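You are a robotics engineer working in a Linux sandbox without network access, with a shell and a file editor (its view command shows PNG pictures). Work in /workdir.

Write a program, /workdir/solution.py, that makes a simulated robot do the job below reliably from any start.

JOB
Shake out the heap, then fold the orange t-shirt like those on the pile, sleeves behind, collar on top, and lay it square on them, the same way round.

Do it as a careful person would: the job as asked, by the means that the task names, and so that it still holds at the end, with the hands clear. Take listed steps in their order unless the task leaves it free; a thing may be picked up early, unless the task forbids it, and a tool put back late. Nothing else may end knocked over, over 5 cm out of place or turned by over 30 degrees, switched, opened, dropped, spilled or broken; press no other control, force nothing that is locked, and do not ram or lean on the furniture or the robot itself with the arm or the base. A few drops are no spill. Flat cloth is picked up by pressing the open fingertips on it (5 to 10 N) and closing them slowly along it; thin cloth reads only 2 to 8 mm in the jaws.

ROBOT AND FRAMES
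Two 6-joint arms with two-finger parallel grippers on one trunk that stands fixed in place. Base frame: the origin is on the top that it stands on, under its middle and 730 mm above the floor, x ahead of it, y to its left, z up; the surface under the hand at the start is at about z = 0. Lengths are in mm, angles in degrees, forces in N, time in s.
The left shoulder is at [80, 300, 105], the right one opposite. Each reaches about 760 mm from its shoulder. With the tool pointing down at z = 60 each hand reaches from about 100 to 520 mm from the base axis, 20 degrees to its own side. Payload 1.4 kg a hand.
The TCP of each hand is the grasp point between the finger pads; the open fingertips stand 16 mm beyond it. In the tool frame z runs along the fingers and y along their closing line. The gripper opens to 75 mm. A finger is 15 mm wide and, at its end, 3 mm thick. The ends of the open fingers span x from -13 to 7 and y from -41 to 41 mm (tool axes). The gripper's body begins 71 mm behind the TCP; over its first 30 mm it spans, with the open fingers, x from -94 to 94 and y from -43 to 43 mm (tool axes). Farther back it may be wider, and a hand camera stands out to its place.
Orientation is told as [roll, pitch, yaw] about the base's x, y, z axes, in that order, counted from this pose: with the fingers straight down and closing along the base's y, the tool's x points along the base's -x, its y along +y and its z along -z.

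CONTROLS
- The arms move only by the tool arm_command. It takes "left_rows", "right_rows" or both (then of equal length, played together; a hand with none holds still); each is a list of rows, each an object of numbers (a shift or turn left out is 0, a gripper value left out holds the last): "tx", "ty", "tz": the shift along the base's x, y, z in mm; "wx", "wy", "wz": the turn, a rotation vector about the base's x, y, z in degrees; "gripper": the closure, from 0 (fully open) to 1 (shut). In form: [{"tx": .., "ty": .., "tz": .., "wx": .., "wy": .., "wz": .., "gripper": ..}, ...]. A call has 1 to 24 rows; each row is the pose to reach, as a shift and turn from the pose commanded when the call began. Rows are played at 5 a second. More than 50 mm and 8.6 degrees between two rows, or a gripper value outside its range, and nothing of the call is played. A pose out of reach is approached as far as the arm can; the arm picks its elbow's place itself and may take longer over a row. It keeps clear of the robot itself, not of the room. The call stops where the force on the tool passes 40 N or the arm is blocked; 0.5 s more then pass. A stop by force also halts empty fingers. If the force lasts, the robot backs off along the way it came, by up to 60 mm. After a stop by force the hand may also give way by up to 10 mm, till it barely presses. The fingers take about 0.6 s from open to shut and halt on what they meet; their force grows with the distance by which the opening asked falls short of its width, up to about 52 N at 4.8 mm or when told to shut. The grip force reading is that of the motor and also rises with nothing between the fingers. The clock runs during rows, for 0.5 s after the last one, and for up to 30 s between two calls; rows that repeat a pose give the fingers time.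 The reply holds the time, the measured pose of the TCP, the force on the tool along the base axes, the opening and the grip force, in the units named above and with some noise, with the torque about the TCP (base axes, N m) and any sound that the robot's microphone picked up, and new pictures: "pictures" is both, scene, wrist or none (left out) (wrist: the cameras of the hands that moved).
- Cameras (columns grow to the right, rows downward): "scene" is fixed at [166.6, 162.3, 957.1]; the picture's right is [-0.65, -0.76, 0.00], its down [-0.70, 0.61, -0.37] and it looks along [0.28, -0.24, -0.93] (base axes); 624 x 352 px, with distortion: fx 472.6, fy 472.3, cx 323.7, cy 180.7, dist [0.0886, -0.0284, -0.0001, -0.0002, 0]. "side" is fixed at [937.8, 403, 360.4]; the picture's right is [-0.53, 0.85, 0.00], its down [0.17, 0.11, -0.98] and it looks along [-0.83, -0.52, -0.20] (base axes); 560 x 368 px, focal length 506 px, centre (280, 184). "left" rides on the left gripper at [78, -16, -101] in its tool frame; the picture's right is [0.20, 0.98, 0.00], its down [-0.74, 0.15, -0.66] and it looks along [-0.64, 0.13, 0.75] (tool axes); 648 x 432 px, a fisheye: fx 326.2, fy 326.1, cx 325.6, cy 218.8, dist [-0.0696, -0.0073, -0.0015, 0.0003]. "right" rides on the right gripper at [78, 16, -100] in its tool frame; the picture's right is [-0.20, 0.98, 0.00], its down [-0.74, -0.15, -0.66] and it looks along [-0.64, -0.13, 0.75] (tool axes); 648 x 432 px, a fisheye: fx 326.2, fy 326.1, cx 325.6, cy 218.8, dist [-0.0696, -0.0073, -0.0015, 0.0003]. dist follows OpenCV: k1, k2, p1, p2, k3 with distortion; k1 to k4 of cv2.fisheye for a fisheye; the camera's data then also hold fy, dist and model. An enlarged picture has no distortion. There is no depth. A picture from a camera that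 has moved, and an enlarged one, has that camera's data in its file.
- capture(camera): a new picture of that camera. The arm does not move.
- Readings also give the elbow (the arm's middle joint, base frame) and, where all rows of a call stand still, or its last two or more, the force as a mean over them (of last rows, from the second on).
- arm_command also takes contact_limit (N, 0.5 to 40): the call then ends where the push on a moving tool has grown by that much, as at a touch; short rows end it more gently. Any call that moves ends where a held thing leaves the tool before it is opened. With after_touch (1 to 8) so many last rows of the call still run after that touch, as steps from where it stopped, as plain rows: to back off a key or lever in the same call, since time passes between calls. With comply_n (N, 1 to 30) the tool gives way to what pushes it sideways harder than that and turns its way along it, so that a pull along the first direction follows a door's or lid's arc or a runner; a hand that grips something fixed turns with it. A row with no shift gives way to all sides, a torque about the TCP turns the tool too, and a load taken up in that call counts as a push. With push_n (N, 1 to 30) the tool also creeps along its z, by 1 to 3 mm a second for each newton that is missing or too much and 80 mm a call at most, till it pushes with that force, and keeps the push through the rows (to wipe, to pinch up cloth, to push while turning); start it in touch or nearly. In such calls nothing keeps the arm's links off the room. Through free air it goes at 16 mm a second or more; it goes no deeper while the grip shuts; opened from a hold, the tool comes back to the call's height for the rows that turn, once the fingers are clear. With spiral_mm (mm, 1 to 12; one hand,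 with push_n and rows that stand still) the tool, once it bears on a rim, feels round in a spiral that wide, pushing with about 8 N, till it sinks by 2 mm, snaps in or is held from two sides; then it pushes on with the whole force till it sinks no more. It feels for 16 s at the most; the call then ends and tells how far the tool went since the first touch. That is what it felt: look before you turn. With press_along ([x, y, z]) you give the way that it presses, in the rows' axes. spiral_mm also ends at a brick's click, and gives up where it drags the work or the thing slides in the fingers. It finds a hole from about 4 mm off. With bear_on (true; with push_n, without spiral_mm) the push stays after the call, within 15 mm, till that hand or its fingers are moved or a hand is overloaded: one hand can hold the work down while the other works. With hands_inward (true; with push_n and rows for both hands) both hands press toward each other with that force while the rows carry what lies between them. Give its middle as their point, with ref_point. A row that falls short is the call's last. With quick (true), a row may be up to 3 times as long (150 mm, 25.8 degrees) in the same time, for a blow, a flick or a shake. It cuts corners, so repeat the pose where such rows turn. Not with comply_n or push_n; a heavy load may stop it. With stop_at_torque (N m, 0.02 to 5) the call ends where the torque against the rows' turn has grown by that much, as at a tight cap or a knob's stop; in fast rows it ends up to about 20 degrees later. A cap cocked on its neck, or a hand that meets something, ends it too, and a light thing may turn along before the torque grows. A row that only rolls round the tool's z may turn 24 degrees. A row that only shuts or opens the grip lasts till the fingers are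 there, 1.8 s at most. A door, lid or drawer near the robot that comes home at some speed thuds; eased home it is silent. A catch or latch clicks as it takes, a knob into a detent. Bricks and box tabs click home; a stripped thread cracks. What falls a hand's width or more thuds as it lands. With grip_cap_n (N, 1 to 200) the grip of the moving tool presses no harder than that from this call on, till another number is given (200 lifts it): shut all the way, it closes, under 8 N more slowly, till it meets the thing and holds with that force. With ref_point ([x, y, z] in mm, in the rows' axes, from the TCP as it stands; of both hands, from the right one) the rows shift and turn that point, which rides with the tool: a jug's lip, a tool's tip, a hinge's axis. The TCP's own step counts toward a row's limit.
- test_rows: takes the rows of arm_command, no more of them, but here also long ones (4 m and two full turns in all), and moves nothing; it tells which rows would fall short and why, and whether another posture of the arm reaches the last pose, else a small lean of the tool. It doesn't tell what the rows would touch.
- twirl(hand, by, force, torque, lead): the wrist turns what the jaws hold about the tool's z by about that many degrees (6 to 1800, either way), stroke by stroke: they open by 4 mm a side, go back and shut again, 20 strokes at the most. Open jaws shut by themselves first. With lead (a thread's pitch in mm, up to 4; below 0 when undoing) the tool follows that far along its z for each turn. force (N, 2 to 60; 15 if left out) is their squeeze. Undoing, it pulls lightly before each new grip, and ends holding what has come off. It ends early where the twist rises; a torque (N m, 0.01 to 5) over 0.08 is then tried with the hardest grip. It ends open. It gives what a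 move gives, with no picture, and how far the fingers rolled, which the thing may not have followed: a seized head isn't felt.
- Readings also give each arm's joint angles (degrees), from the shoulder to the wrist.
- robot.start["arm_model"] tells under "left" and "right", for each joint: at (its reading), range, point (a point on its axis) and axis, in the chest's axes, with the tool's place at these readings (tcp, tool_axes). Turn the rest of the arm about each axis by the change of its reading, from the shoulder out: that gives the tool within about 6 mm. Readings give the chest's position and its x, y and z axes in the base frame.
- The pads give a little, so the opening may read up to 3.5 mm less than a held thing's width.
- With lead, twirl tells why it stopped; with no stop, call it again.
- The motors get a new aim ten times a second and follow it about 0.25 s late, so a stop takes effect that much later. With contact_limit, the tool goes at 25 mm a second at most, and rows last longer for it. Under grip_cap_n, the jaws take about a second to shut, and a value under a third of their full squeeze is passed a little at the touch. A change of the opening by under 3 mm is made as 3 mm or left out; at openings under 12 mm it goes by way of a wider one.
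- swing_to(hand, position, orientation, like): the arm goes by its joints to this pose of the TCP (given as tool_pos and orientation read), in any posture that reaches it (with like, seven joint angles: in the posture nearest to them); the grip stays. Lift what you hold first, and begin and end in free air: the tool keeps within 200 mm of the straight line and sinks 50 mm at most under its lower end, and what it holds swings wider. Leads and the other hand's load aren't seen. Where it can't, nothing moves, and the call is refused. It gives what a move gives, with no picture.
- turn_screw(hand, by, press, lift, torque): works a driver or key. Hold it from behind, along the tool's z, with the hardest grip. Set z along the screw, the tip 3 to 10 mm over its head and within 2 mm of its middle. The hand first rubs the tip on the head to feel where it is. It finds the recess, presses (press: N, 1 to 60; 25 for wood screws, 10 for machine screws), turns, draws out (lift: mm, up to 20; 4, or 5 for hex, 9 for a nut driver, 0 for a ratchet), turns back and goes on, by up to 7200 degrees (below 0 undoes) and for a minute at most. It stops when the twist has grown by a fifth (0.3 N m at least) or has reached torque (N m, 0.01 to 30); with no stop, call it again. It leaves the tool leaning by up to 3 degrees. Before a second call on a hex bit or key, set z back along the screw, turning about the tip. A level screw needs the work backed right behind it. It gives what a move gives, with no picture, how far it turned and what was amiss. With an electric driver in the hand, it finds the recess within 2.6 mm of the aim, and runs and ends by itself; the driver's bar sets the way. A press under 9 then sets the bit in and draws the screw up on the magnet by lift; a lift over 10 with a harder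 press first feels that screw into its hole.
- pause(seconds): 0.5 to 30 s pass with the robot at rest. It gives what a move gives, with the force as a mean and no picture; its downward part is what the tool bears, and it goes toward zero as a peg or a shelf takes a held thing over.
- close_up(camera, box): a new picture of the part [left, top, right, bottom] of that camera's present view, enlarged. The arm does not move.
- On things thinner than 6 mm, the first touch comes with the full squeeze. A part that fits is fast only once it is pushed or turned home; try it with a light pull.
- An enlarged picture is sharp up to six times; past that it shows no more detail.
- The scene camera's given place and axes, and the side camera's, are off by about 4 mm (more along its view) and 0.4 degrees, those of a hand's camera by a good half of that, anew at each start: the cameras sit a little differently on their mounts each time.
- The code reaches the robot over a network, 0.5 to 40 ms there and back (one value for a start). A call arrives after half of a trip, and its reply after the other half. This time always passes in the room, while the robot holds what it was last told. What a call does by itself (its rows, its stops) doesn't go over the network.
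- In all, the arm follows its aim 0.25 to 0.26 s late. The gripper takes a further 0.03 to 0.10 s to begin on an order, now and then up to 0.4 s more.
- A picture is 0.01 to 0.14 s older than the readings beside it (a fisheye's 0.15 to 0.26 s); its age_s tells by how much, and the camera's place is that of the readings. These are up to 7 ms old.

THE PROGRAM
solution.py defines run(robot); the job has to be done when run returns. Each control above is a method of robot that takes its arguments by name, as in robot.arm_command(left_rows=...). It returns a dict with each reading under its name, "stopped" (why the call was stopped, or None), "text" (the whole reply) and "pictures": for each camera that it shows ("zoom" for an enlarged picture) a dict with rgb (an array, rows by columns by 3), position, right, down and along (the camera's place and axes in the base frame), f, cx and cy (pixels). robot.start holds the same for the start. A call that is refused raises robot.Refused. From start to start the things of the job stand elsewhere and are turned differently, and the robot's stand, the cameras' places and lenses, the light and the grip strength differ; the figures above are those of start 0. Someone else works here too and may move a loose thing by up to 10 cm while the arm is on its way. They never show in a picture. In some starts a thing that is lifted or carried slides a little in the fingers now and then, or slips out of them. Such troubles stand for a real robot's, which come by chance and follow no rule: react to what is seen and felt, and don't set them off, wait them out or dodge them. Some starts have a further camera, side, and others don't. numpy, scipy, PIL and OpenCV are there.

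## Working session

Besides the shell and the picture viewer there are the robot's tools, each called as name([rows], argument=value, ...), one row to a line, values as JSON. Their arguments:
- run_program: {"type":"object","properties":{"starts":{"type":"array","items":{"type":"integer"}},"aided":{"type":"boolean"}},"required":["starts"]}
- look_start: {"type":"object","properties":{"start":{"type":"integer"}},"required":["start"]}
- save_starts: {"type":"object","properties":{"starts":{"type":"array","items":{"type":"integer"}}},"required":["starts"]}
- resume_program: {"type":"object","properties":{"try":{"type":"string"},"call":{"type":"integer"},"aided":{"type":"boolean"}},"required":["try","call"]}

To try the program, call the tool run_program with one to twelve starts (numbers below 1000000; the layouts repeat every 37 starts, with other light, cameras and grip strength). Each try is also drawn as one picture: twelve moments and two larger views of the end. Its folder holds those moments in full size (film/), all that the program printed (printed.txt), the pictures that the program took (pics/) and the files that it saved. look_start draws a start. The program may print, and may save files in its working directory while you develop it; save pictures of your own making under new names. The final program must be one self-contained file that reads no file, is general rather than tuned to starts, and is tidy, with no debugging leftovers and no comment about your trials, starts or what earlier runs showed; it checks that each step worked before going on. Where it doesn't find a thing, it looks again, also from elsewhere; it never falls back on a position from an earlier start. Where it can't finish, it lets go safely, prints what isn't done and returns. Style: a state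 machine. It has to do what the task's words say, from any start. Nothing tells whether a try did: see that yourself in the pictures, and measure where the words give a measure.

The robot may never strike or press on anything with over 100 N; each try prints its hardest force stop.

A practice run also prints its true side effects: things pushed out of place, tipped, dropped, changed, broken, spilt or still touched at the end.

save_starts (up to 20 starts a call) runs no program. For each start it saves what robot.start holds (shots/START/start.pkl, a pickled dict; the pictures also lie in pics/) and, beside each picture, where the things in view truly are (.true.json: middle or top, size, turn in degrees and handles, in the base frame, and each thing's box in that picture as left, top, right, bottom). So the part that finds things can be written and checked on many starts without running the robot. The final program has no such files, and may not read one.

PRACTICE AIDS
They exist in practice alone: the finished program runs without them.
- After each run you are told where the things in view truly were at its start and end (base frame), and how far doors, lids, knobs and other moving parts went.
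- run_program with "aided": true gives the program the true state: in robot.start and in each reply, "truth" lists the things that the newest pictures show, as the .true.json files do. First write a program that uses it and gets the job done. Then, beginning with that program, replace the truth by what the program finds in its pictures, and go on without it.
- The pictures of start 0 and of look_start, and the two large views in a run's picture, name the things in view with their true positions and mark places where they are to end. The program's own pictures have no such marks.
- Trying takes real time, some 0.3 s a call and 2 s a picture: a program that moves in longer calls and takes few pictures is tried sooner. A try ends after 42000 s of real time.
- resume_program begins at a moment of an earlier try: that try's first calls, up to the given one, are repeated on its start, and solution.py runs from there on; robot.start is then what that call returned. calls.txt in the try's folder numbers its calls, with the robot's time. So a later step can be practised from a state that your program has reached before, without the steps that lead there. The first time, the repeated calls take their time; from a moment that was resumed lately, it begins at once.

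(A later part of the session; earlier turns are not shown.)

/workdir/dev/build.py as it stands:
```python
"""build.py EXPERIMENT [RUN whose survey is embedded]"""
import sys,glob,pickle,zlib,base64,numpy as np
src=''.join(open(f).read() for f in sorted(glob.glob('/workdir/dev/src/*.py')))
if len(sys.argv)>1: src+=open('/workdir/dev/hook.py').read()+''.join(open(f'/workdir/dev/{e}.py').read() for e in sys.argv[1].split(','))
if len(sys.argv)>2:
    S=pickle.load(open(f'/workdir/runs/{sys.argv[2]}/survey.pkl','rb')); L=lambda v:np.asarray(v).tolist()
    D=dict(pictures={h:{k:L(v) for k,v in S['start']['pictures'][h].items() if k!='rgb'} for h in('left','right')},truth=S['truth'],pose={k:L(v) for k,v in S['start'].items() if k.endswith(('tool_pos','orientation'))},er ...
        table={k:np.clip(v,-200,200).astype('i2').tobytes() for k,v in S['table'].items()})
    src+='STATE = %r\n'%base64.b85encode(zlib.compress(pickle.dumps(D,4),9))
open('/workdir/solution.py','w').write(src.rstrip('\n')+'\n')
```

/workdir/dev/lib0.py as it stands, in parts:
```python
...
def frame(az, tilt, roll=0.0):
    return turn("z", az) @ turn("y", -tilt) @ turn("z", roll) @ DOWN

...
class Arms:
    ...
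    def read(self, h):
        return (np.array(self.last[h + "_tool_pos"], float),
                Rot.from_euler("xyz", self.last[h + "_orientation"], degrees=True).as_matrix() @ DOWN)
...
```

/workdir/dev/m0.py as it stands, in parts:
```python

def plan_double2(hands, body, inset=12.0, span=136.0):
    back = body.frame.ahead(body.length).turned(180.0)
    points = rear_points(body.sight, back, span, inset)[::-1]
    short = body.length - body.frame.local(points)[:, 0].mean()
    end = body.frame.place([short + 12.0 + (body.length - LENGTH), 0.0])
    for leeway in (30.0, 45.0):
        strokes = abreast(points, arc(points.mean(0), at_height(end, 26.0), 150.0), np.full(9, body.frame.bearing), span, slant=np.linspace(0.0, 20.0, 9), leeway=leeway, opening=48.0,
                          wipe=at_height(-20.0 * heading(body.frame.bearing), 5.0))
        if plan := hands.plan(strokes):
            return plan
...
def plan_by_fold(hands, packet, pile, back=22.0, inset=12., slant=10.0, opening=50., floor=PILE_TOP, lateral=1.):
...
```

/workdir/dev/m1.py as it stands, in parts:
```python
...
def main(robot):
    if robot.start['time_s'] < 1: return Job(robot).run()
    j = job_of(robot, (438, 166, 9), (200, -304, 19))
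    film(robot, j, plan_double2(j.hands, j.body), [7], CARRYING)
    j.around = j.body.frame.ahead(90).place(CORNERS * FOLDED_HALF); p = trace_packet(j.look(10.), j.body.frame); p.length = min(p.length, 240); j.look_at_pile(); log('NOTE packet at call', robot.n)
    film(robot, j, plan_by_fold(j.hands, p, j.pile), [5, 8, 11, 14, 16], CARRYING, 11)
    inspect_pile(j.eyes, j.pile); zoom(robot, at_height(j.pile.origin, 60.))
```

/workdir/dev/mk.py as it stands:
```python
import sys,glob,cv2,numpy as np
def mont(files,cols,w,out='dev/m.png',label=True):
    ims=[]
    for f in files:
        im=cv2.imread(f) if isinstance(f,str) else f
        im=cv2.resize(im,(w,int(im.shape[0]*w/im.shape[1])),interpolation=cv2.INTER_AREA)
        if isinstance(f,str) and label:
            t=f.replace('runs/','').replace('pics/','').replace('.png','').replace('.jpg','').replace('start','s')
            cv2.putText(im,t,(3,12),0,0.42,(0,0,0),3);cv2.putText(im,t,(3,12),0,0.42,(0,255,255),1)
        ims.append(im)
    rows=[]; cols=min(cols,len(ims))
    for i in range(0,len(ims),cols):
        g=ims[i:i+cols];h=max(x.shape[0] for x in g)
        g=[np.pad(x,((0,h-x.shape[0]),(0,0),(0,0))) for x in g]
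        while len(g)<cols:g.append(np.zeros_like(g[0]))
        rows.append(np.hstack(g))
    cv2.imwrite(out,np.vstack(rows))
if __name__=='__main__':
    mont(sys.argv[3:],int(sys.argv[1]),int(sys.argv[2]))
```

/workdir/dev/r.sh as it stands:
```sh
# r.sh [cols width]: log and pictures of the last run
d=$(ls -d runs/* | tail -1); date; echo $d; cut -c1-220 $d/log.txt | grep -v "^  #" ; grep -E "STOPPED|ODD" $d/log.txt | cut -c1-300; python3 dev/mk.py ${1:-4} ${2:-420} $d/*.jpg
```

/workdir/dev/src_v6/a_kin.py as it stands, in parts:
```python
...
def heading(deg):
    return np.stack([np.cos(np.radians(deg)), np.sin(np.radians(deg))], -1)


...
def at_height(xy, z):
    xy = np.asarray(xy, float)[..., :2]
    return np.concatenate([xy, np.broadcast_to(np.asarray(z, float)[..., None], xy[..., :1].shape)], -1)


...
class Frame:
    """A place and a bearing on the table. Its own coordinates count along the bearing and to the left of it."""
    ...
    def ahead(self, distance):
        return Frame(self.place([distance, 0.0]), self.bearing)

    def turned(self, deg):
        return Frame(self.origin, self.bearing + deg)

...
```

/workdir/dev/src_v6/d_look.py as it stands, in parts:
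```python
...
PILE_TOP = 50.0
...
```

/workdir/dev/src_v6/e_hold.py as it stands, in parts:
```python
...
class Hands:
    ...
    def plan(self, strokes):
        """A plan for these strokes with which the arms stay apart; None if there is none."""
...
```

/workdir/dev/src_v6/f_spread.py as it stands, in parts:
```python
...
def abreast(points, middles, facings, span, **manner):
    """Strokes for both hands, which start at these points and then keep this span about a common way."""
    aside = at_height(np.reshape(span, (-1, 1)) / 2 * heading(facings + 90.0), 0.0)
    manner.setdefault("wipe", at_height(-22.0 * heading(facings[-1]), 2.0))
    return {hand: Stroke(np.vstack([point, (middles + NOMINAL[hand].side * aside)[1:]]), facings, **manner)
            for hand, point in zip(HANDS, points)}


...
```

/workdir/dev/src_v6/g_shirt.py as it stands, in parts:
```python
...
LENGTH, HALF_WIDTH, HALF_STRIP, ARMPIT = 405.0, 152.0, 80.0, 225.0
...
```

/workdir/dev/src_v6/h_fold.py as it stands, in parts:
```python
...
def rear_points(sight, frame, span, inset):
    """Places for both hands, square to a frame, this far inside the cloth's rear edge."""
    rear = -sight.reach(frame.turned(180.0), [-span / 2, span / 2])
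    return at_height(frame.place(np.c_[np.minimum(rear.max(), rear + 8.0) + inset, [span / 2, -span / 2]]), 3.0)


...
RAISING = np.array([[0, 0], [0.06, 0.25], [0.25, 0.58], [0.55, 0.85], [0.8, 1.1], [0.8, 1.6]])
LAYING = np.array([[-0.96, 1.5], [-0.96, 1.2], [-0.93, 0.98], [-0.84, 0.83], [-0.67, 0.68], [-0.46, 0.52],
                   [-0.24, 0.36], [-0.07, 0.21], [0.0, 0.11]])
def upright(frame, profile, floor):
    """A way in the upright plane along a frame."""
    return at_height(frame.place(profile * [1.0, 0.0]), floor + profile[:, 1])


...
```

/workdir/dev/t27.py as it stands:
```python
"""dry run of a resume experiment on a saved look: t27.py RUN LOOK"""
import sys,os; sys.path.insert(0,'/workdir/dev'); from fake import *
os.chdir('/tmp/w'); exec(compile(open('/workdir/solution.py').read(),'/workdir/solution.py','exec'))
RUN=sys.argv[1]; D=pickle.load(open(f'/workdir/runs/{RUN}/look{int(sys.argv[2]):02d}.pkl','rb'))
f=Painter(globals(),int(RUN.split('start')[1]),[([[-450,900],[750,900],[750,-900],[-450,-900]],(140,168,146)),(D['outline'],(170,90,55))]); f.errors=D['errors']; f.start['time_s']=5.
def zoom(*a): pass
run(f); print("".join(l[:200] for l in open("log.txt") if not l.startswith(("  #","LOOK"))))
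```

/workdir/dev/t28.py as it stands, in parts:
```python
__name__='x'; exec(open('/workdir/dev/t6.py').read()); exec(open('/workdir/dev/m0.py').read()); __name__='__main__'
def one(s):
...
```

View /workdir/dev/m.png

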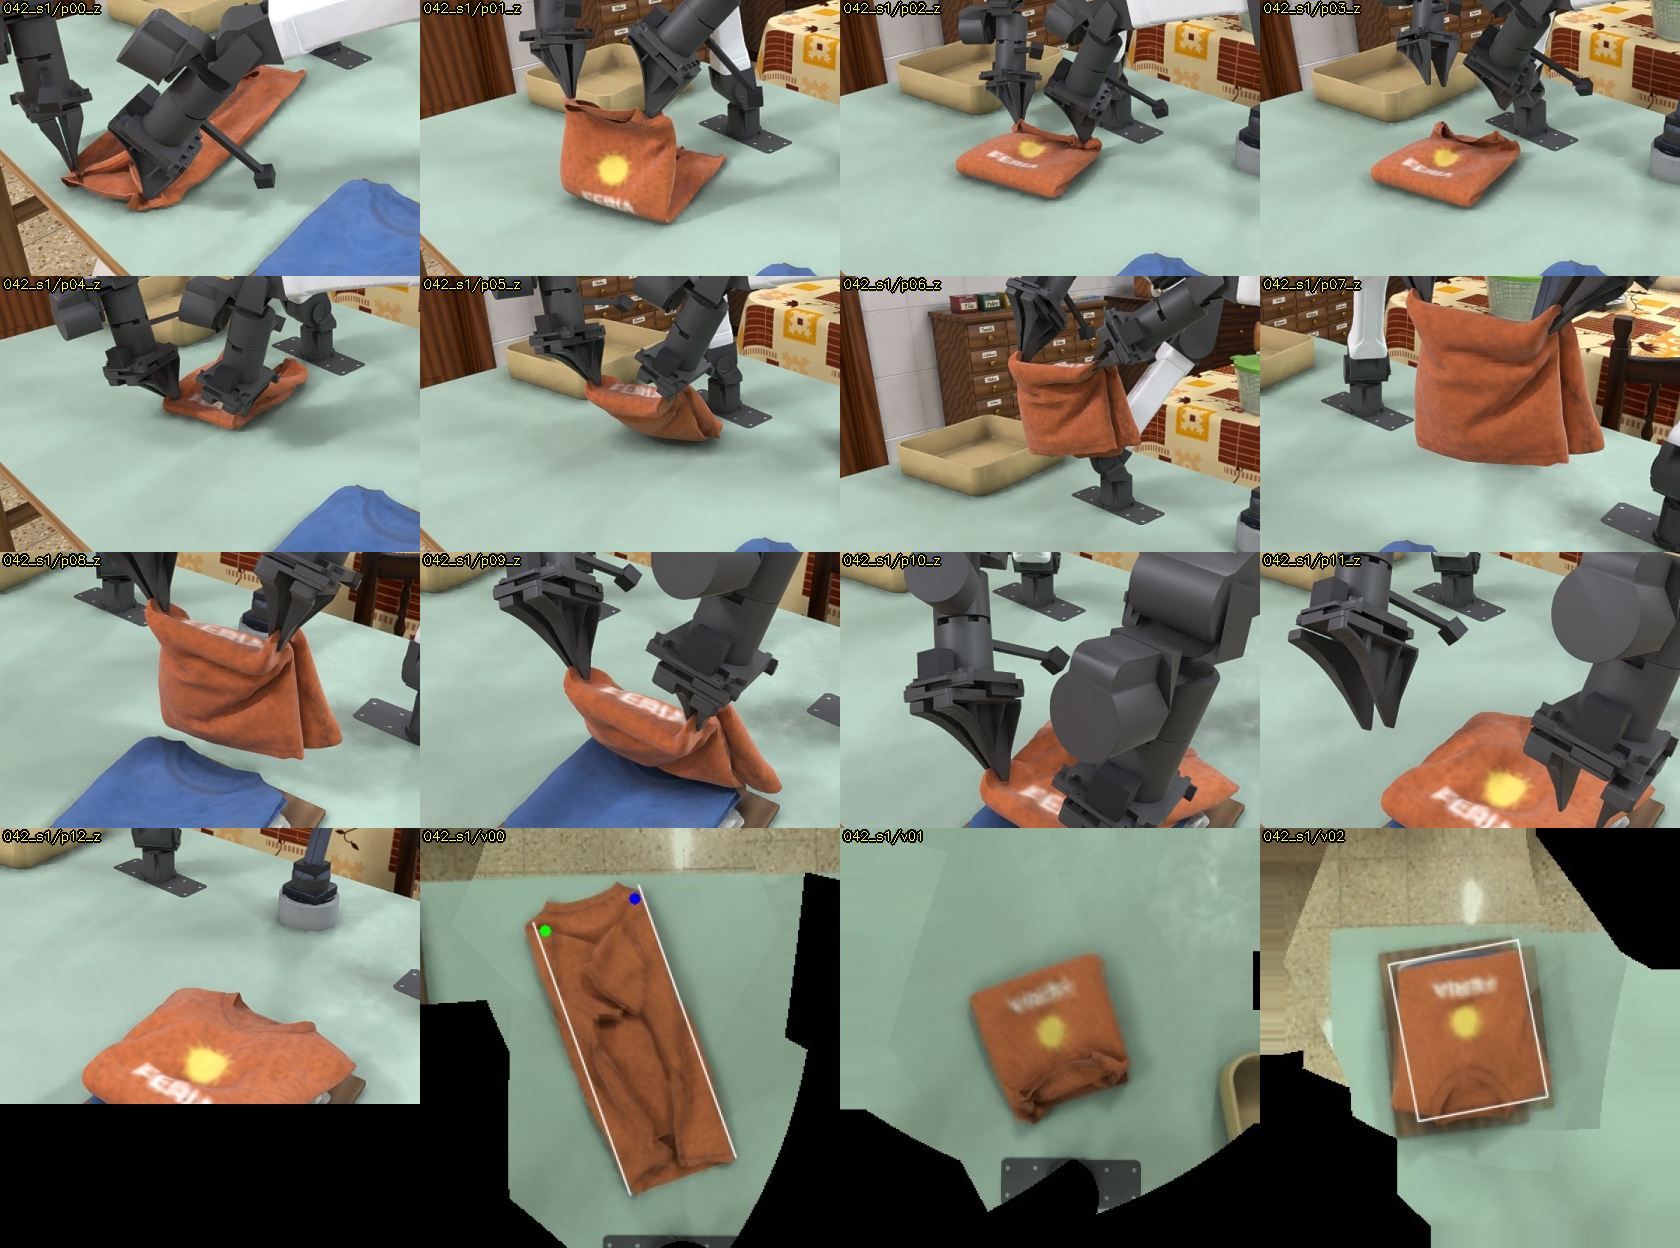

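```bash
cd /workdir && cat dev/rows.py dev/sum.py dev/t6.py; grep -hE "OVERH|LACKS" runs/042_start1/log.txt; for d in runs/037_*; do echo $d; awk '/^BODY/{b=$0} /^PACKET/{p=$0} /-> SQUARE_UP/{f=1} /^OVERHANG/&&f{print "  " b; print "  " p; print "  " $0; getline; print "  " $0; f=0}' $d/log.txt | cut -c1-190; done; ls runs/037_start1
```

```text
"""rows.py RUNNUMBER COLS WIDTH STARTS...: the looks of each start in rows"""
import sys,glob,numpy as np; sys.path.insert(0,'/workdir/dev'); from mk import mont
c=int(sys.argv[2]); F=[]
for s in sys.argv[4:]:
    s,*r=s.split(':'); f=sorted(glob.glob(f'runs/{sys.argv[1]}_start{s}/v*.jpg'))[slice(*[int(x) if x else None for x in r or ['']])]; F+=f+[np.zeros((600,600,3),'u1')]*(-len(f)%c)
mont(F,c,int(sys.argv[3]))
"""sum.py RUNNUMBER: one line of steps for each start"""
import sys,glob,re
for f in sorted(glob.glob(f'/workdir/runs/{sys.argv[1]}_*/log.txt'),key=lambda f:int(re.search(r'start(\d+)',f)[1])):
    o=[]; t=''
    for l in open(f):
        if l.startswith('LOOK'):
            m=re.match(r'LOOK (\d+) \d+ #\d+ (\w*)',l); o.append(m[1]+{'spread_by_tips':'t','spread_by_hem':'H','fold_sides':'s','fold_hem':'D','stack':'P','square_up':'C','ferry':'Y','fetch':'F'}.get(m[2],m[2][:4]))
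        elif l.startswith('SETBACK'): o.append('!'+re.sub(r'a move ended early: |stopped in |; the comm.*|a hand is ','',' '.join(l.split()[2:]))[:60]+'!')
        elif l.startswith(('PACKET','OVERHANG','HALT','NOTE')): o.append('<'+l.strip().replace('far,left,near,right','')+'>')
        elif 'Error' in l: o.append(l.strip())
        elif l.startswith('  #'): m=re.search(r't=(\d+).*real (\d+)',l); t=f't{m[1]} r{m[2]}'
    print(re.search(r'start(\d+)',f)[1]+':',*o,t)
exec(open('/workdir/dev/ld.py').read())
def survey_of(s): return sorted(glob.glob(f'/workdir/runs/0[1-9]*_start{s}/survey.pkl'))[-1].split('/')[-2]
def pile_of(run): b=pickle.load(open(f'/workdir/runs/{run}/survey.pkl','rb'))['truth']['folded blue t-shirt']; return Frame(np.array(b['centre'][:2]),wrap(b['yaw']-88.7))
def one(s):
    r=survey_of(s); H=hands_of(r); pile=pile_of(r); t0=time.time()
    l=next(find_lanes(H.table,275.,FLAT_SHAPE)); f=Frame(l.end-35*heading(l.bearing),l.bearing); B=fake_body(f); c=lambda p:p and int(cost_of(p)); P=fake_packet(f)
    st=c(plan_turn_over(H,P,pile,PILE_TOP)); t1=time.time(); so=None if st else plan_stopover(H,P,pile); t1=time.time()-t1
    tugs=[]
    for d in ([20,0],[0,20],[-20,0],[0,-20]):
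        k=Stacked(fake_sight(pile.place(FOLDED.points[:60]-d)),pile); p=plan_tug(H,k); tugs.append(p and ''.join(h[0] for h in p))
    print(s,R0(l.end),int(l.bearing),int(l.run),[c(plan_tuck(H,B,B.outermost(s,*k))) for s in(1,-1) for k in((42,50),(225,999))],c(plan_double(H,B)),st,so and (R0(so[1].origin),int(so[1].bearing),brief(plan_ferry(H,replace(P,frame=so[1]),pile)),int(t1)),tugs,'inland',int(H.table.grid.sample(H.table.inland,B.sight.outline).min()),'clear',int(H.table.grid.sample(H.table.clearance,B.sight.outline).min()),flush=True)
if __name__=='__main__':
    import multiprocessing as mp
    with mp.Pool(2) as p: p.map(one,[int(a) for a in sys.argv[1:]] or range(37),1)
OVERHANG far,left,near,right [-10, 33, 19, 9] b [2, 12, 7, 5] skew -2 fill 0.83 collar 1 5.4 flaw 1.69 True 89.0
LACKS [[3, 2], [6, 0], [0, -13], [-8, 0]] ([[-86, -25, 58], [-74, 44, 61], [-71, 4, 56], [-12, -49, 58]], [-121, 12])
runs/037_start1
  BODY [182, -314] 20 len 413 k 1.5 [79, 83, 89, 95, 95, 89, 92] [80, 84, 88, 88, 80, 83, 85]
  PACKET [373, -239] 20.8 [214, 187] fill 0.91
  OVERHANG far,left,near,right [5, 0, 18, 18] b [4, 3, 8, 4] skew 7 fill 0.83 collar -29 4.3 flaw 1.15 True 92.0
  LACKS [[2, 0], [0, -5], [-10, 0], [0, 31]] ([[-57, -52, 73], [-52, 26, 64], [-20, -64, 70], [-25, -2, 71]], [-113, -42])
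runs/037_start10
  BODY [226, -401] 23 len 406 k 2.4 [76, 79, 77, 79, 82, 82, 82] [77, 80, 80, 80, 79, 85, 93]
  PACKET [406, -319] 21.7 [212, 179] fill 0.91
  OVERHANG far,left,near,right [-9, 7, 23, 14] b [6, 7, 11, 3] skew 5 fill 0.80 collar 12 4.2 flaw 1.00 True 94.0
  LACKS [[18, 10], [1, -5], [-1, 0], [0, 0]] ([[-53, -46, 51], [-75, 47, 52], [-76, -25, 51], [-18, -10, 66]], [-125, -12])
  BODY [217, -402] 27 len 398 k 2.5 [80, 84, 85, 86, 90, 87, 88] [79, 79, 76, 71, 73, 76, 78]
  PACKET [385, -310] 27.0 [217, 175] fill 0.92
  OVERHANG far,left,near,right [-15, 32, 19, 36] b [7, 7, 4, 9] skew -0 fill 0.79 collar 32 3.8 flaw 2.72 False 89.0
  LACKS [[9, 2], [19, -12], [0, 0], [-6, 1]] ([[-43, -106, 10], [-75, 96, 48], [-102, 12, 50], [-91, -95, 23]], [-110, 34])
runs/037_start15
runs/037_start17
  BODY [167, -217] 19 len 382 k 4.1 [76, 83, 91, 91, 91, 94, 94] [76, 80, 81, 88, 86, 85, 87]
  PACKET [490, -103] 196.0 [229, 182] fill 0.90
  OVERHANG far,left,near,right [13, -9, 1, 7] b [5, 13, 5, 19] skew 2 fill 0.69 collar -33 8.4 flaw 1.55 True 108.0
  LACKS [[25, 2], [0, -29], [-18, 0], [0, 68]] ([[-65, -34, 62], [-23, -10, 80], [-54, -34, 83], [19, -11, 93]], [-92, -70])
runs/037_start2
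  BODY [176, -274] 8 len 399 k 1.5 [79, 82, 82, 82, 81, 82, 83] [79, 82, 81, 81, 76, 78, 81]
  PACKET [369, -243] 9.3 [210, 171] fill 0.92
  OVERHANG far,left,near,right [4, 10, 18, 10] b [5, 4, 10, 3] skew 4 fill 0.82 collar -19 3.0 flaw 0.92 True 95.0
  LACKS [[7, 1], [0, -7], [-10, 0], [-1, 1]] ([[-66, -58, 60], [-71, 45, 56], [-27, -2, 65], [48, -64, 65]], [-114, -23])
runs/037_start22
  BODY [176, -335] 17 len 392 k 2.2 [78, 79, 80, 78, 81, 87, 93] [79, 81, 88, 90, 89, 81, 87]
  PACKET [371, -283] 19.4 [198, 181] fill 0.91
  OVERHANG far,left,near,right [11, 32, -21, 5] b [2, 6, 10, 7] skew 1 fill 0.77 collar -12 3.8 flaw 1.49 True 99.0
  LACKS [[3, 0], [0, -21], [-37, -15], [-53, 0]] ([[-53, -33, 56], [-43, 114, 34], [-12, 23, 74], [-8, 28, 59]], [-78, 4])
  BODY [182, -324] 15 len 382 k 2.4 [80, 81, 83, 82, 79, 73, 77] [80, 81, 90, 93, 92, 85, 88]
  PACKET [351, -282] 15.7 [207, 177] fill 0.89
  OVERHANG far,left,near,right [-4, 24, 3, 14] b [2, 6, 11, 5] skew 6 fill 0.77 collar -44 2.9 flaw 1.76 True 101.0
  LACKS [[1, 0], [9, -4], [-15, -8], [-45, 0]] ([[-58, -76, 55], [-36, 95, 52], [-70, 55, 64], [8, 22, 54]], [-84, -41])
runs/037_start23
  BODY [161, -311] 15 len 409 k 1.6 [77, 79, 82, 83, 80, 82, 90] [77, 80, 87, 88, 86, 86, 86]
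  PACKET [365, -260] 18.1 [208, 177] fill 0.91
  OVERHANG far,left,near,right [4, 15, 15, 9] b [9, 3, 10, 5] skew 6 fill 0.80 collar -34 3.0 flaw 1.34 True 96.0
  LACKS [[10, 0], [0, -5], [-14, 0], [0, 11]] ([[-63, -65, 68], [-76, 54, 63], [-87, -3, 69], [-24, 29, 65]], [-109, -32])
runs/037_start3
  BODY [220, -330] 21 len 398 k 1.9 [79, 85, 86, 87, 87, 87, 92] [81, 84, 85, 85, 98, 103, 96]
  PACKET [399, -272] 27.9 [219, 201] fill 0.85
  OVERHANG far,left,near,right [17, 40, -2, -9] b [11, 10, 13, 6] skew 1 fill 0.77 collar -19 1.6 flaw 1.59 True 95.0
  LACKS [[0, 0], [0, -16], [-27, -34], [-21, 0]] ([[-24, -42, 67], [-66, 99, 47], [-65, 77, 54], [28, -11, 63]], [-89, 4])
runs/037_start30
  BODY [160, 208] -31 len 403 k 2.4 [83, 87, 91, 92, 92, 95, 93] [81, 90, 97, 98, 98, 100, 94]
  PACKET [465, 14] 148.0 [215, 189] fill 0.93
  OVERHANG far,left,near,right [7, 2, -14, 11] b [2, 13, 9, 5] skew 7 fill 0.78 collar -6 3.4 flaw 1.12 True 97.0
  LACKS [[13, 3], [0, -17], [-25, 0], [-15, 13]] ([[-70, -5, 64], [-80, 55, 55], [16, -39, 78], [-29, 12, 83]], [-91, -15])
runs/037_start5
  BODY [201, -306] 24 len 411 k 2.8 [77, 85, 91, 94, 92, 89, 87] [76, 83, 92, 96, 98, 100, 100]
  PACKET [401, -224] 22.8 [195, 192] fill 0.92
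  OVERHANG far,left,near,right [4, 5, 5, 20] b [5, 9, 12, 4] skew 7 fill 0.79 collar -15 2.5 flaw 1.04 True 95.0
  LACKS [[12, 0], [0, -3], [-31, 0], [0, 22]] ([[-63, -73, 69], [-84, 59, 56], [-38, 23, 76], [6, 5, 68]], [-96, -20])
runs/037_start8
  BODY [181, -285] 4 len 380 k 2.5 [82, 82, 81, 78, 75, 87, 89] [81, 84, 88, 91, 90, 88, 95]
  PACKET [355, -283] 7.1 [206, 183] fill 0.93
  OVERHANG far,left,near,right [2, 12, 18, 22] b [3, 6, 6, 6] skew 4 fill 0.80 collar -11 2.8 flaw 1.37 True 90.0
  LACKS [[11, 3], [0, -7], [-9, 0], [0, 4]] ([[-48, -82, 56], [-64, 56, 53], [-49, -25, 70], [-57, -1, 51]], [-122, -22])
  BODY [166, -289] 13 len 410 k 2.1 [73, 77, 78, 83, 84, 89, 94] [73, 75, 80, 83, 83, 77, 80]
  PACKET [366, -250] 18.0 [211, 178] fill 0.92
  OVERHANG far,left,near,right [2, -3, 17, 19] b [8, 3, 6, 4] skew 7 fill 0.83 collar -24 3.6 flaw 0.96 True 92.0
  LACKS [[17, 0], [0, -10], [-17, 0], [0, 12]] ([[-52, -74, 54], [-55, 8, 55], [-21, -9, 70], [-26, 39, 71]], [-115, -38])
runs/037_start9
  BODY [127, 2] -24 len 410 k 3.8 [76, 81, 85, 85, 86, 77, 79] [76, 75, 80, 85, 88, 88, 86]
  PACKET [318, -83] -24.3 [205, 174] fill 0.92
  OVERHANG far,left,near,right [8, 11, 21, 11] b [4, 11, 11, 1] skew 3 fill 0.81 collar -6 2.6 flaw 1.19 True 87.0
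  LACKS [[10, 2], [0, -4], [-13, 0], [0, 7]] ([[-47, -58, 64], [-75, 99, 54], [-50, -45, 69], [-45, 15, 66]], [-117, -15])
  BODY [138, 15] -30 len 403 k 5.8 [74, 78, 83, 86, 87, 85, 95] [75, 76, 76, 77, 80, 81, 81]
  PACKET [305, -83] -25.7 [217, 180] fill 0.91
  OVERHANG far,left,near,right [-2, 22, 22, 4] b [7, 2, 9, 4] skew -3 fill 0.82 collar 12 3.5 flaw 1.04 True 99.0
  LACKS [[0, 0], [3, -3], [-1, -20], [-14, 0]] ([[-52, -65, 61], [-62, 73, 54], [-37, -9, 71], [-50, -1, 65]], [-122, 21])
calls.txt
film
film.png
log.txt
look00.pkl
look01.pkl
look02.pkl
look03.pkl
look04.pkl
look05.pkl
look06.pkl
look07.pkl
look08.pkl
look09.pkl
look10.pkl
look11.pkl
p00_scene.jpg
p00_side.jpg
pics
printed.txt
solution.py
survey.pkl
v00.jpg
v01.jpg
v02.jpg
v03.jpg
v04.jpg
v05.jpg
v06.jpg
v07.jpg
v08.jpg
v09.jpg
v10.jpg
v11.jpg
```

```bash
cd /workdir && for r in 039 040 041; do echo == $r; grep -E "PINCH|SCOOP|WIDTHS|PACKET|OVERH" runs/${r}_start1/log.txt | cut -c1-200; tail -9 runs/${r}_start1/solution.py | grep -v ^STATE | cut -c1-260; grep -n "end = body.frame.place" runs/${r}_start1/solution.py | tail -1; ls runs/${r}_start1/*.jpg | wc -l; done; python3 dev/mk.py 5 380 $(for r in 039 040 041; do ls runs/${r}_start1/p0[3-6]*.jpg | head -4; ls runs/${r}_start1/v01.jpg; done)
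```

```text
== 039
PINCH [('r', (-30, 10, 0), (-30, 0, -15), 2.6), ('l', (15, -40, 0), (15, -20, -45), 10.7)]
WIDTHS [2.6, 4.1]
PACKET [127, -324] 20.1 [235, 191] fill 0.93
PINCH [('l', (15, -40, 0), (45, 0, 0), 9.1), ('r', (0, 0, 0), (0, -10, 15), 6.2)]
WIDTHS [3.5, 4.3]
OVERHANG far,left,near,right [54, 56, 1, 10] b [5, 7, 10, 2] skew -2 fill 0.77 collar -2 3.3 flaw 2.67 False 90.0
    log('WIDTHS', [H.rig.width(h) for h in plan]); H.let_go(plan); zoom(robot, at() * [1, 1, .3])
def main(robot):
    if robot.start['time_s'] < 1: return Job(robot).run()
    j = job_of(robot, (438, 166, 9), (200, -304, 19))
    film(robot, j, plan_double2(j.hands, j.body), [7], CARRYING)
    j.around = j.body.frame.ahead(90).place(CORNERS * FOLDED_HALF); p = trace_packet(j.look(10.), j.body.frame); j.look_at_pile(); log('NOTE packet at call', robot.n)
    film(robot, j, plan_lift(j.hands, p, j.pile), [5, 11, 14, 16], CARRYING, 11)
    inspect_pile(j.eyes, j.pile); zoom(robot, at_height(j.pile.origin, 60.))
1889:    end = body.frame.place([short - 19.0 + (body.length - LENGTH), 0.0])
15
== 040
PINCH [('r', (-30, 10, 0), (-30, 10, 0), 2.1), ('l', (15, -40, 0), (15, -20, -30), 8.9)]
WIDTHS [2.6, 4.1]
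PACKET [162, -312] 19.1 [218, 191] fill 0.94
PINCH [('l', (0, 10, 0), (0, 0, 0), 2.5), ('r', (0, 0, 0), (0, -10, 15), 3.7)]
WIDTHS [3.5, 4.6]
OVERHANG far,left,near,right [58, 30, 4, 37] b [5, 3, 7, 13] skew 2 fill 0.77 collar -2 3.0 flaw 2.71 False 96.0
    log('WIDTHS', [H.rig.width(h) for h in plan]); H.let_go(plan); zoom(robot, at() * [1, 1, .3])
def main(robot):
    if robot.start['time_s'] < 1: return Job(robot).run()
    j = job_of(robot, (438, 166, 9), (200, -304, 19))
    film(robot, j, plan_double2(j.hands, j.body), [7], CARRYING)
    j.around = j.body.frame.ahead(90).place(CORNERS * FOLDED_HALF); p = trace_packet(j.look(10.), j.body.frame); j.look_at_pile(); log('NOTE packet at call', robot.n)
    film(robot, j, plan_lift(j.hands, p, j.pile, along=52., inset=18., opening=58.), [5, 8, 11, 14, 16], CARRYING, 11)
    inspect_pile(j.eyes, j.pile); zoom(robot, at_height(j.pile.origin, 60.))
1889:    end = body.frame.place([short + 12.0 + (body.length - LENGTH), 0.0])
16
== 041
PINCH [('r', (-30, 10, 0), (-30, 10, 0), 2.1), ('l', (15, -40, 0), (15, -20, -30), 8.9)]
WIDTHS [3.2, 3.2]
PACKET [167, -314] 19.6 [215, 188] fill 0.95
SCOOP [('r', (0, -10, 0), (0, -10, 15), 4.0), ('l', (0, 10, 0), (0, 0, 0), 2.2)]
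WIDTHS [2.9, 1.7]
OVERHANG far,left,near,right [46, 3, -6, 69] b [16, 4, 13, 33] skew -2 fill 0.64 collar 41 3.0 flaw 2.85 False 93.0
    log('WIDTHS', [H.rig.width(h) for h in plan]); H.let_go(plan); zoom(robot, at() * [1, 1, .3])
def main(robot):
    if robot.start['time_s'] < 1: return Job(robot).run()
    j = job_of(robot, (438, 166, 9), (200, -304, 19))
    film(robot, j, plan_double2(j.hands, j.body), [7], CARRYING)
    j.around = j.body.frame.ahead(90).place(CORNERS * FOLDED_HALF); p = trace_packet(j.look(10.), j.body.frame); p.length = min(p.length, 240); j.look_at_pile(); log('NOTE packet at call', robot.n)
    film(robot, j, plan_scoop(j.hands, p, j.pile), [6, 9, 12, 15, 17], CARRYING, 12)
    inspect_pile(j.eyes, j.pile); zoom(robot, at_height(j.pile.origin, 60.))
1889:    end = body.frame.place([short + 12.0 + (body.length - LENGTH), 0.0])
16
```

View /workdir/dev/m.png

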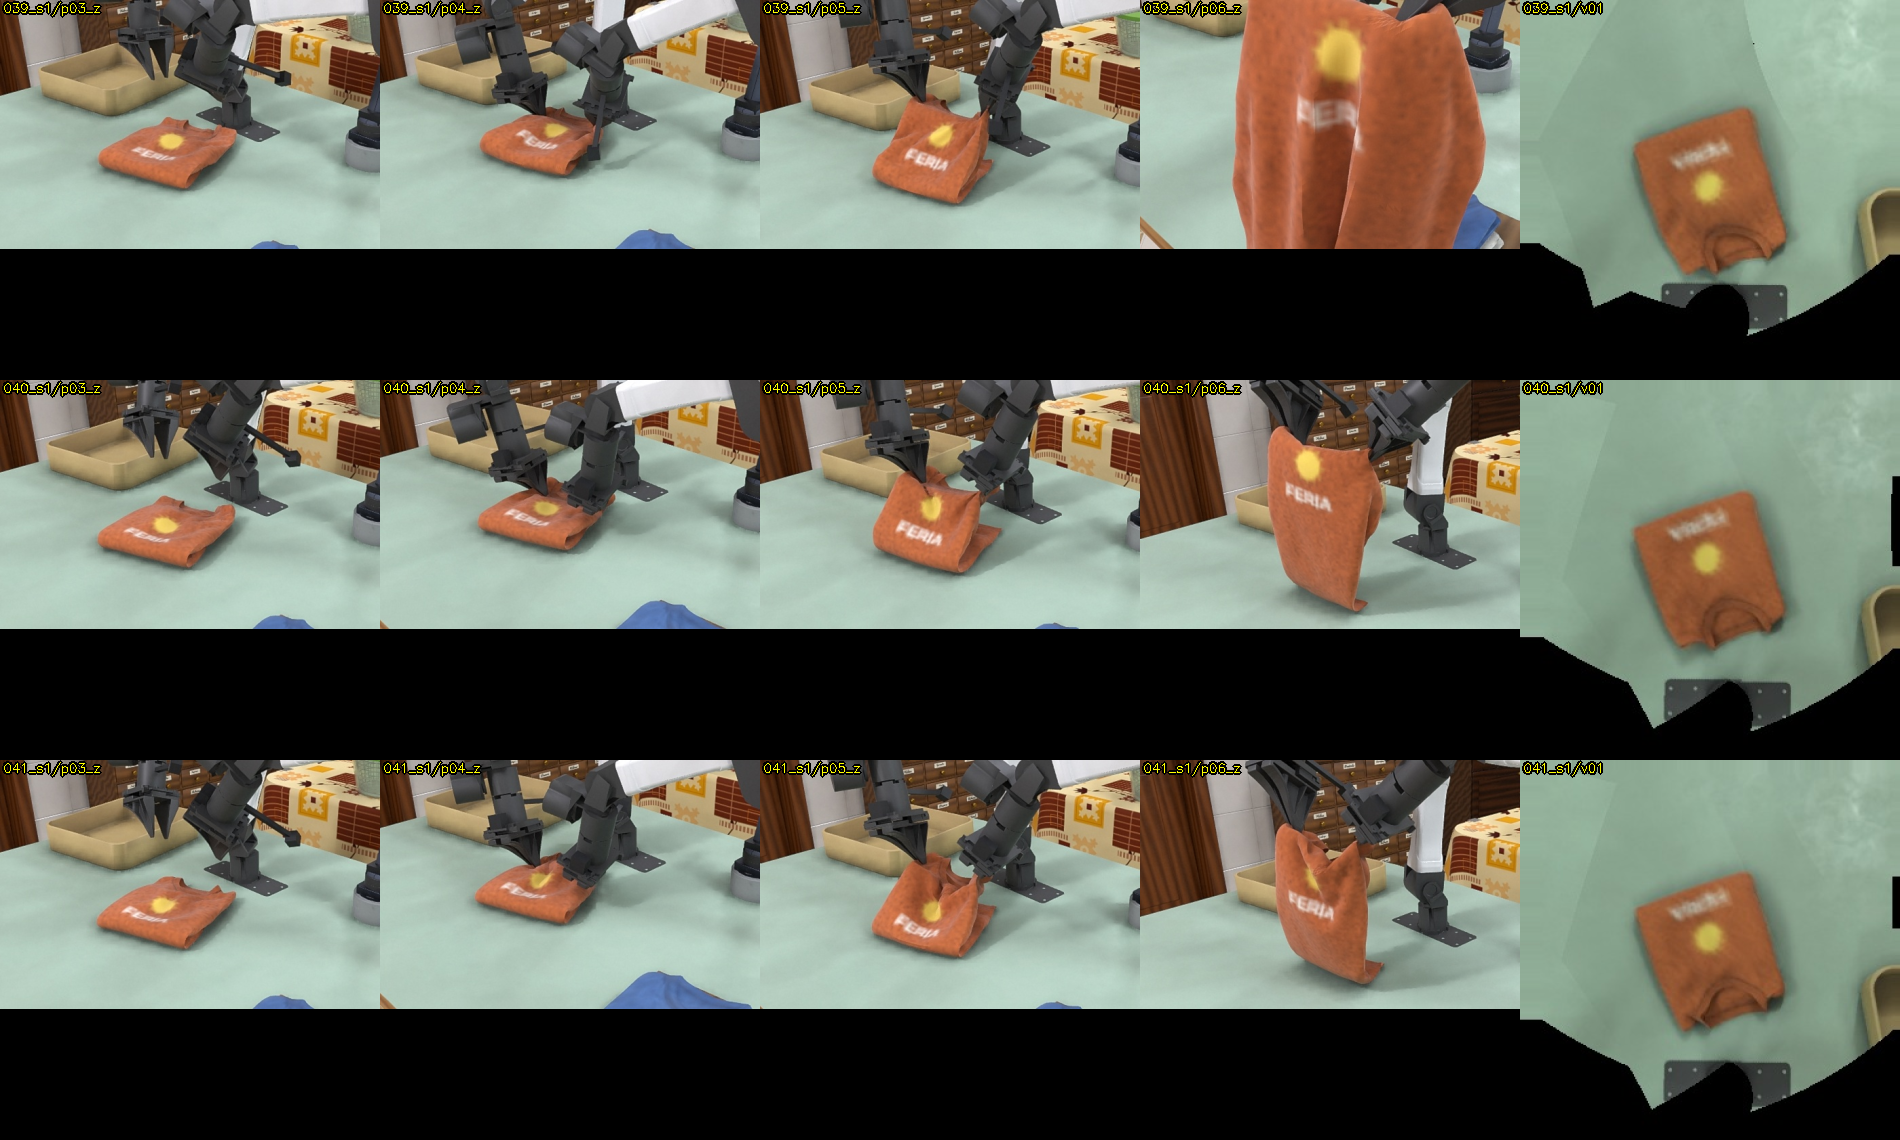

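```bash
cd /workdir && python3 - <<'E'
s=open('dev/m0.py').read()
s=s.replace("def plan_double2(hands, body, inset=12.0, span=136.0):","def plan_double2(hands, body, inset=12.0, span=136.0, gap=12.0):").replace("short + 12.0 + (body.length - LENGTH)","short + gap + (body.length - LENGTH)")
s+='''def plan_by_ends(hands, packet, pile, inset=36., span=122., slant=6.0, opening=54., floor=PILE_TOP, press=8.):
    points = rear_points(packet.sight, packet.frame, span, inset); hanging = packet.length - inset + 5
    raised = upright(Frame(points.mean(0)[:2], packet.frame.bearing), hanging * RAISING, 3.0)
    for leeway in (15., 30., 45.):
        laid = upright(pile.turned(180.0).ahead(packet.length / 2 - inset), hanging * LAYING, floor)
        way = np.vstack([raised, np.linspace(raised[-1], laid[0], 4)[1:-1], laid])
        facings = np.interp(np.arange(len(way)), [5, 8], [packet.frame.bearing, pile.bearing])
        if plan := hands.plan(abreast(points, way, facings, span, slant=slant, opening=opening, leeway=leeway, press=press, wipe=at_height(-30.0 * heading(pile.bearing), 0.0))):
            return plan
'''
open('dev/m0.py','w').write(s)
s=open('dev/m1.py').read()
s=s.replace("plan_double2(j.hands, j.body), [7]","plan_double2(j.hands, j.body, gap=42.), []").replace("plan_by_fold(j.hands, p, j.pile), [5, 8, 11, 14, 16]","plan_by_ends(j.hands, p, j.pile), [4, 5, 8, 11, 14]")
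open('dev/m1.py','w').write(s)
E
python3 dev/build.py trace,gl,x1,m0,m1 037_start1 && python3 dev/t27.py 037_start1 8 | tail
```

```text
    flush_look(); k = old(eyes, pile); PEND.append((eyes, k.sight, SPY[0].n, [pile.place((CORNERS * FOLDED_HALF)[[0, 1, 2, 3, 0]])])); T = SPY[0].truth.get('orange t-shirt')
                      ~~~^^^^^^^^^^^^
  File "/workdir/solution.py", line 1329, in inspect_pile
    return Stacked(Sight(mosaic, np.choose(nearest, is_orange(mosaic.tints)) & mosaic.seen), pile)
                   ~~~~~^^^^^^^^^^^^^^^^^^^^^^^^^^^^^^^^^^^^^^^^^^^^^^^^^^^^^^^^^^^^^^^^^^^
  File "/workdir/solution.py", line 1096, in __init__
    raise Setback("a shirt is not where it was")
Setback: a shirt is not where it was
```

resume_program(try="037_start1", call=198, aided=true)

```text
start 1: the program ran to its end; ended at 414 s after 74 calls; force stops 0; side effects: none; picture: runs/043_start1/film.png
truly, at the start (base frame, mm): orange t-shirt middle [347.0, -263.0, 32.0], its own corners (two of the hem, then the upper outer ends) [[359.0, -220.0, 2.0], [363.0, -282.0, 1.0], [366.0, -361.0, 1.0], [286.0, -239.0, 1.0]], the middle of its top edge [363.0, -294.0, 51.0], 19% lying open; folded blue t-shirt middle [438.0, 166.0, 39.0], turned 98.0 degrees; folded white t-shirt middle [436.0, 170.0, 18.0], turned 96.0 degrees; linen board middle [438.0, 171.0, 4.0], turned 97.0 degrees
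truly, at the end (base frame, mm): orange t-shirt middle [438.0, 174.0, 67.0], its own corners (two of the hem, then the upper outer ends) [[344.0, 131.0, 63.0], [388.0, 161.0, 57.0], [445.0, 159.0, 70.0], [439.0, 126.0, 59.0]], the middle of its top edge [365.0, 151.0, 83.0], 25% lying open; folded blue t-shirt middle [438.0, 166.0, 39.0], turned 98.0 degrees; folded white t-shirt middle [436.0, 170.0, 18.0], turned 96.0 degrees; linen board middle [438.0, 171.0, 4.0], turned 97.0 degrees
```

```bash
cd /workdir && sh dev/r.sh 5 380
```

```text
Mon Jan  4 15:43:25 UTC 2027
runs/043_start1
BODY [181, -315] 20 len 414 k 2.7 [80, 84, 91, 93, 96, 93, 95] [80, 80, 85, 86, 77, 78, 80]
LOOK 0 0 #8   call 8 area 71540 {'own_corners': [[197, -314, 17], [213, -294, 8], [491, -244, 20], [491, -183, 18]], 'neck': [580, -172, 2], 'top_z': 42, 'lies_open': 0.51}
PINCH [('r', (-30, 10, 0), (-30, 10, 0), 2.1), ('l', (15, -40, 0), (15, -20, -30), 8.0)]
WIDTHS [3.2, 4.1]
PACKET [185, -302] 18.3 [200, 189] fill 0.95
LOOK 1 1 #28   call 28 area 35812 {'own_corners': [[203, -307, 19], [219, -289, 5], [288, -297, 28], [289, -320, 11]], 'neck': [246, -275, 37], 'top_z': 61, 'lies_open': 0.26}
PILE [438, 165] 11.0 ('truth at', [0, 1], -3.0)
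NOTE packet at call 35
PINCH [('r', (15, 10, 0), (15, 20, 30), 6.0), ('l', (-15, -40, 0), (-15, 0, 0), 6.7)]
WIDTHS [6.7, 6.4]
OVERHANG far,left,near,right [-18, 22, 4, -5] b [2, 1, 5, 6] skew 4 fill 0.81 collar -35 5.2 flaw 1.40 True 113.0
LACKS [[22, 0], [13, -21], [-25, -1], [-2, 12]] ([[-99, -16, 63], [-50, 6, 57], [6, -7, 70], [-6, -39, 59]], [-74, 0])
LOOK 2 2 #72   call 72 area 35408 {'own_corners': [[344, 131, 63], [388, 161, 57], [445, 159, 70], [439, 126, 59]], 'neck': [365, 151, 83], 'top_z': 113, 'lies_open': 0.25}
```

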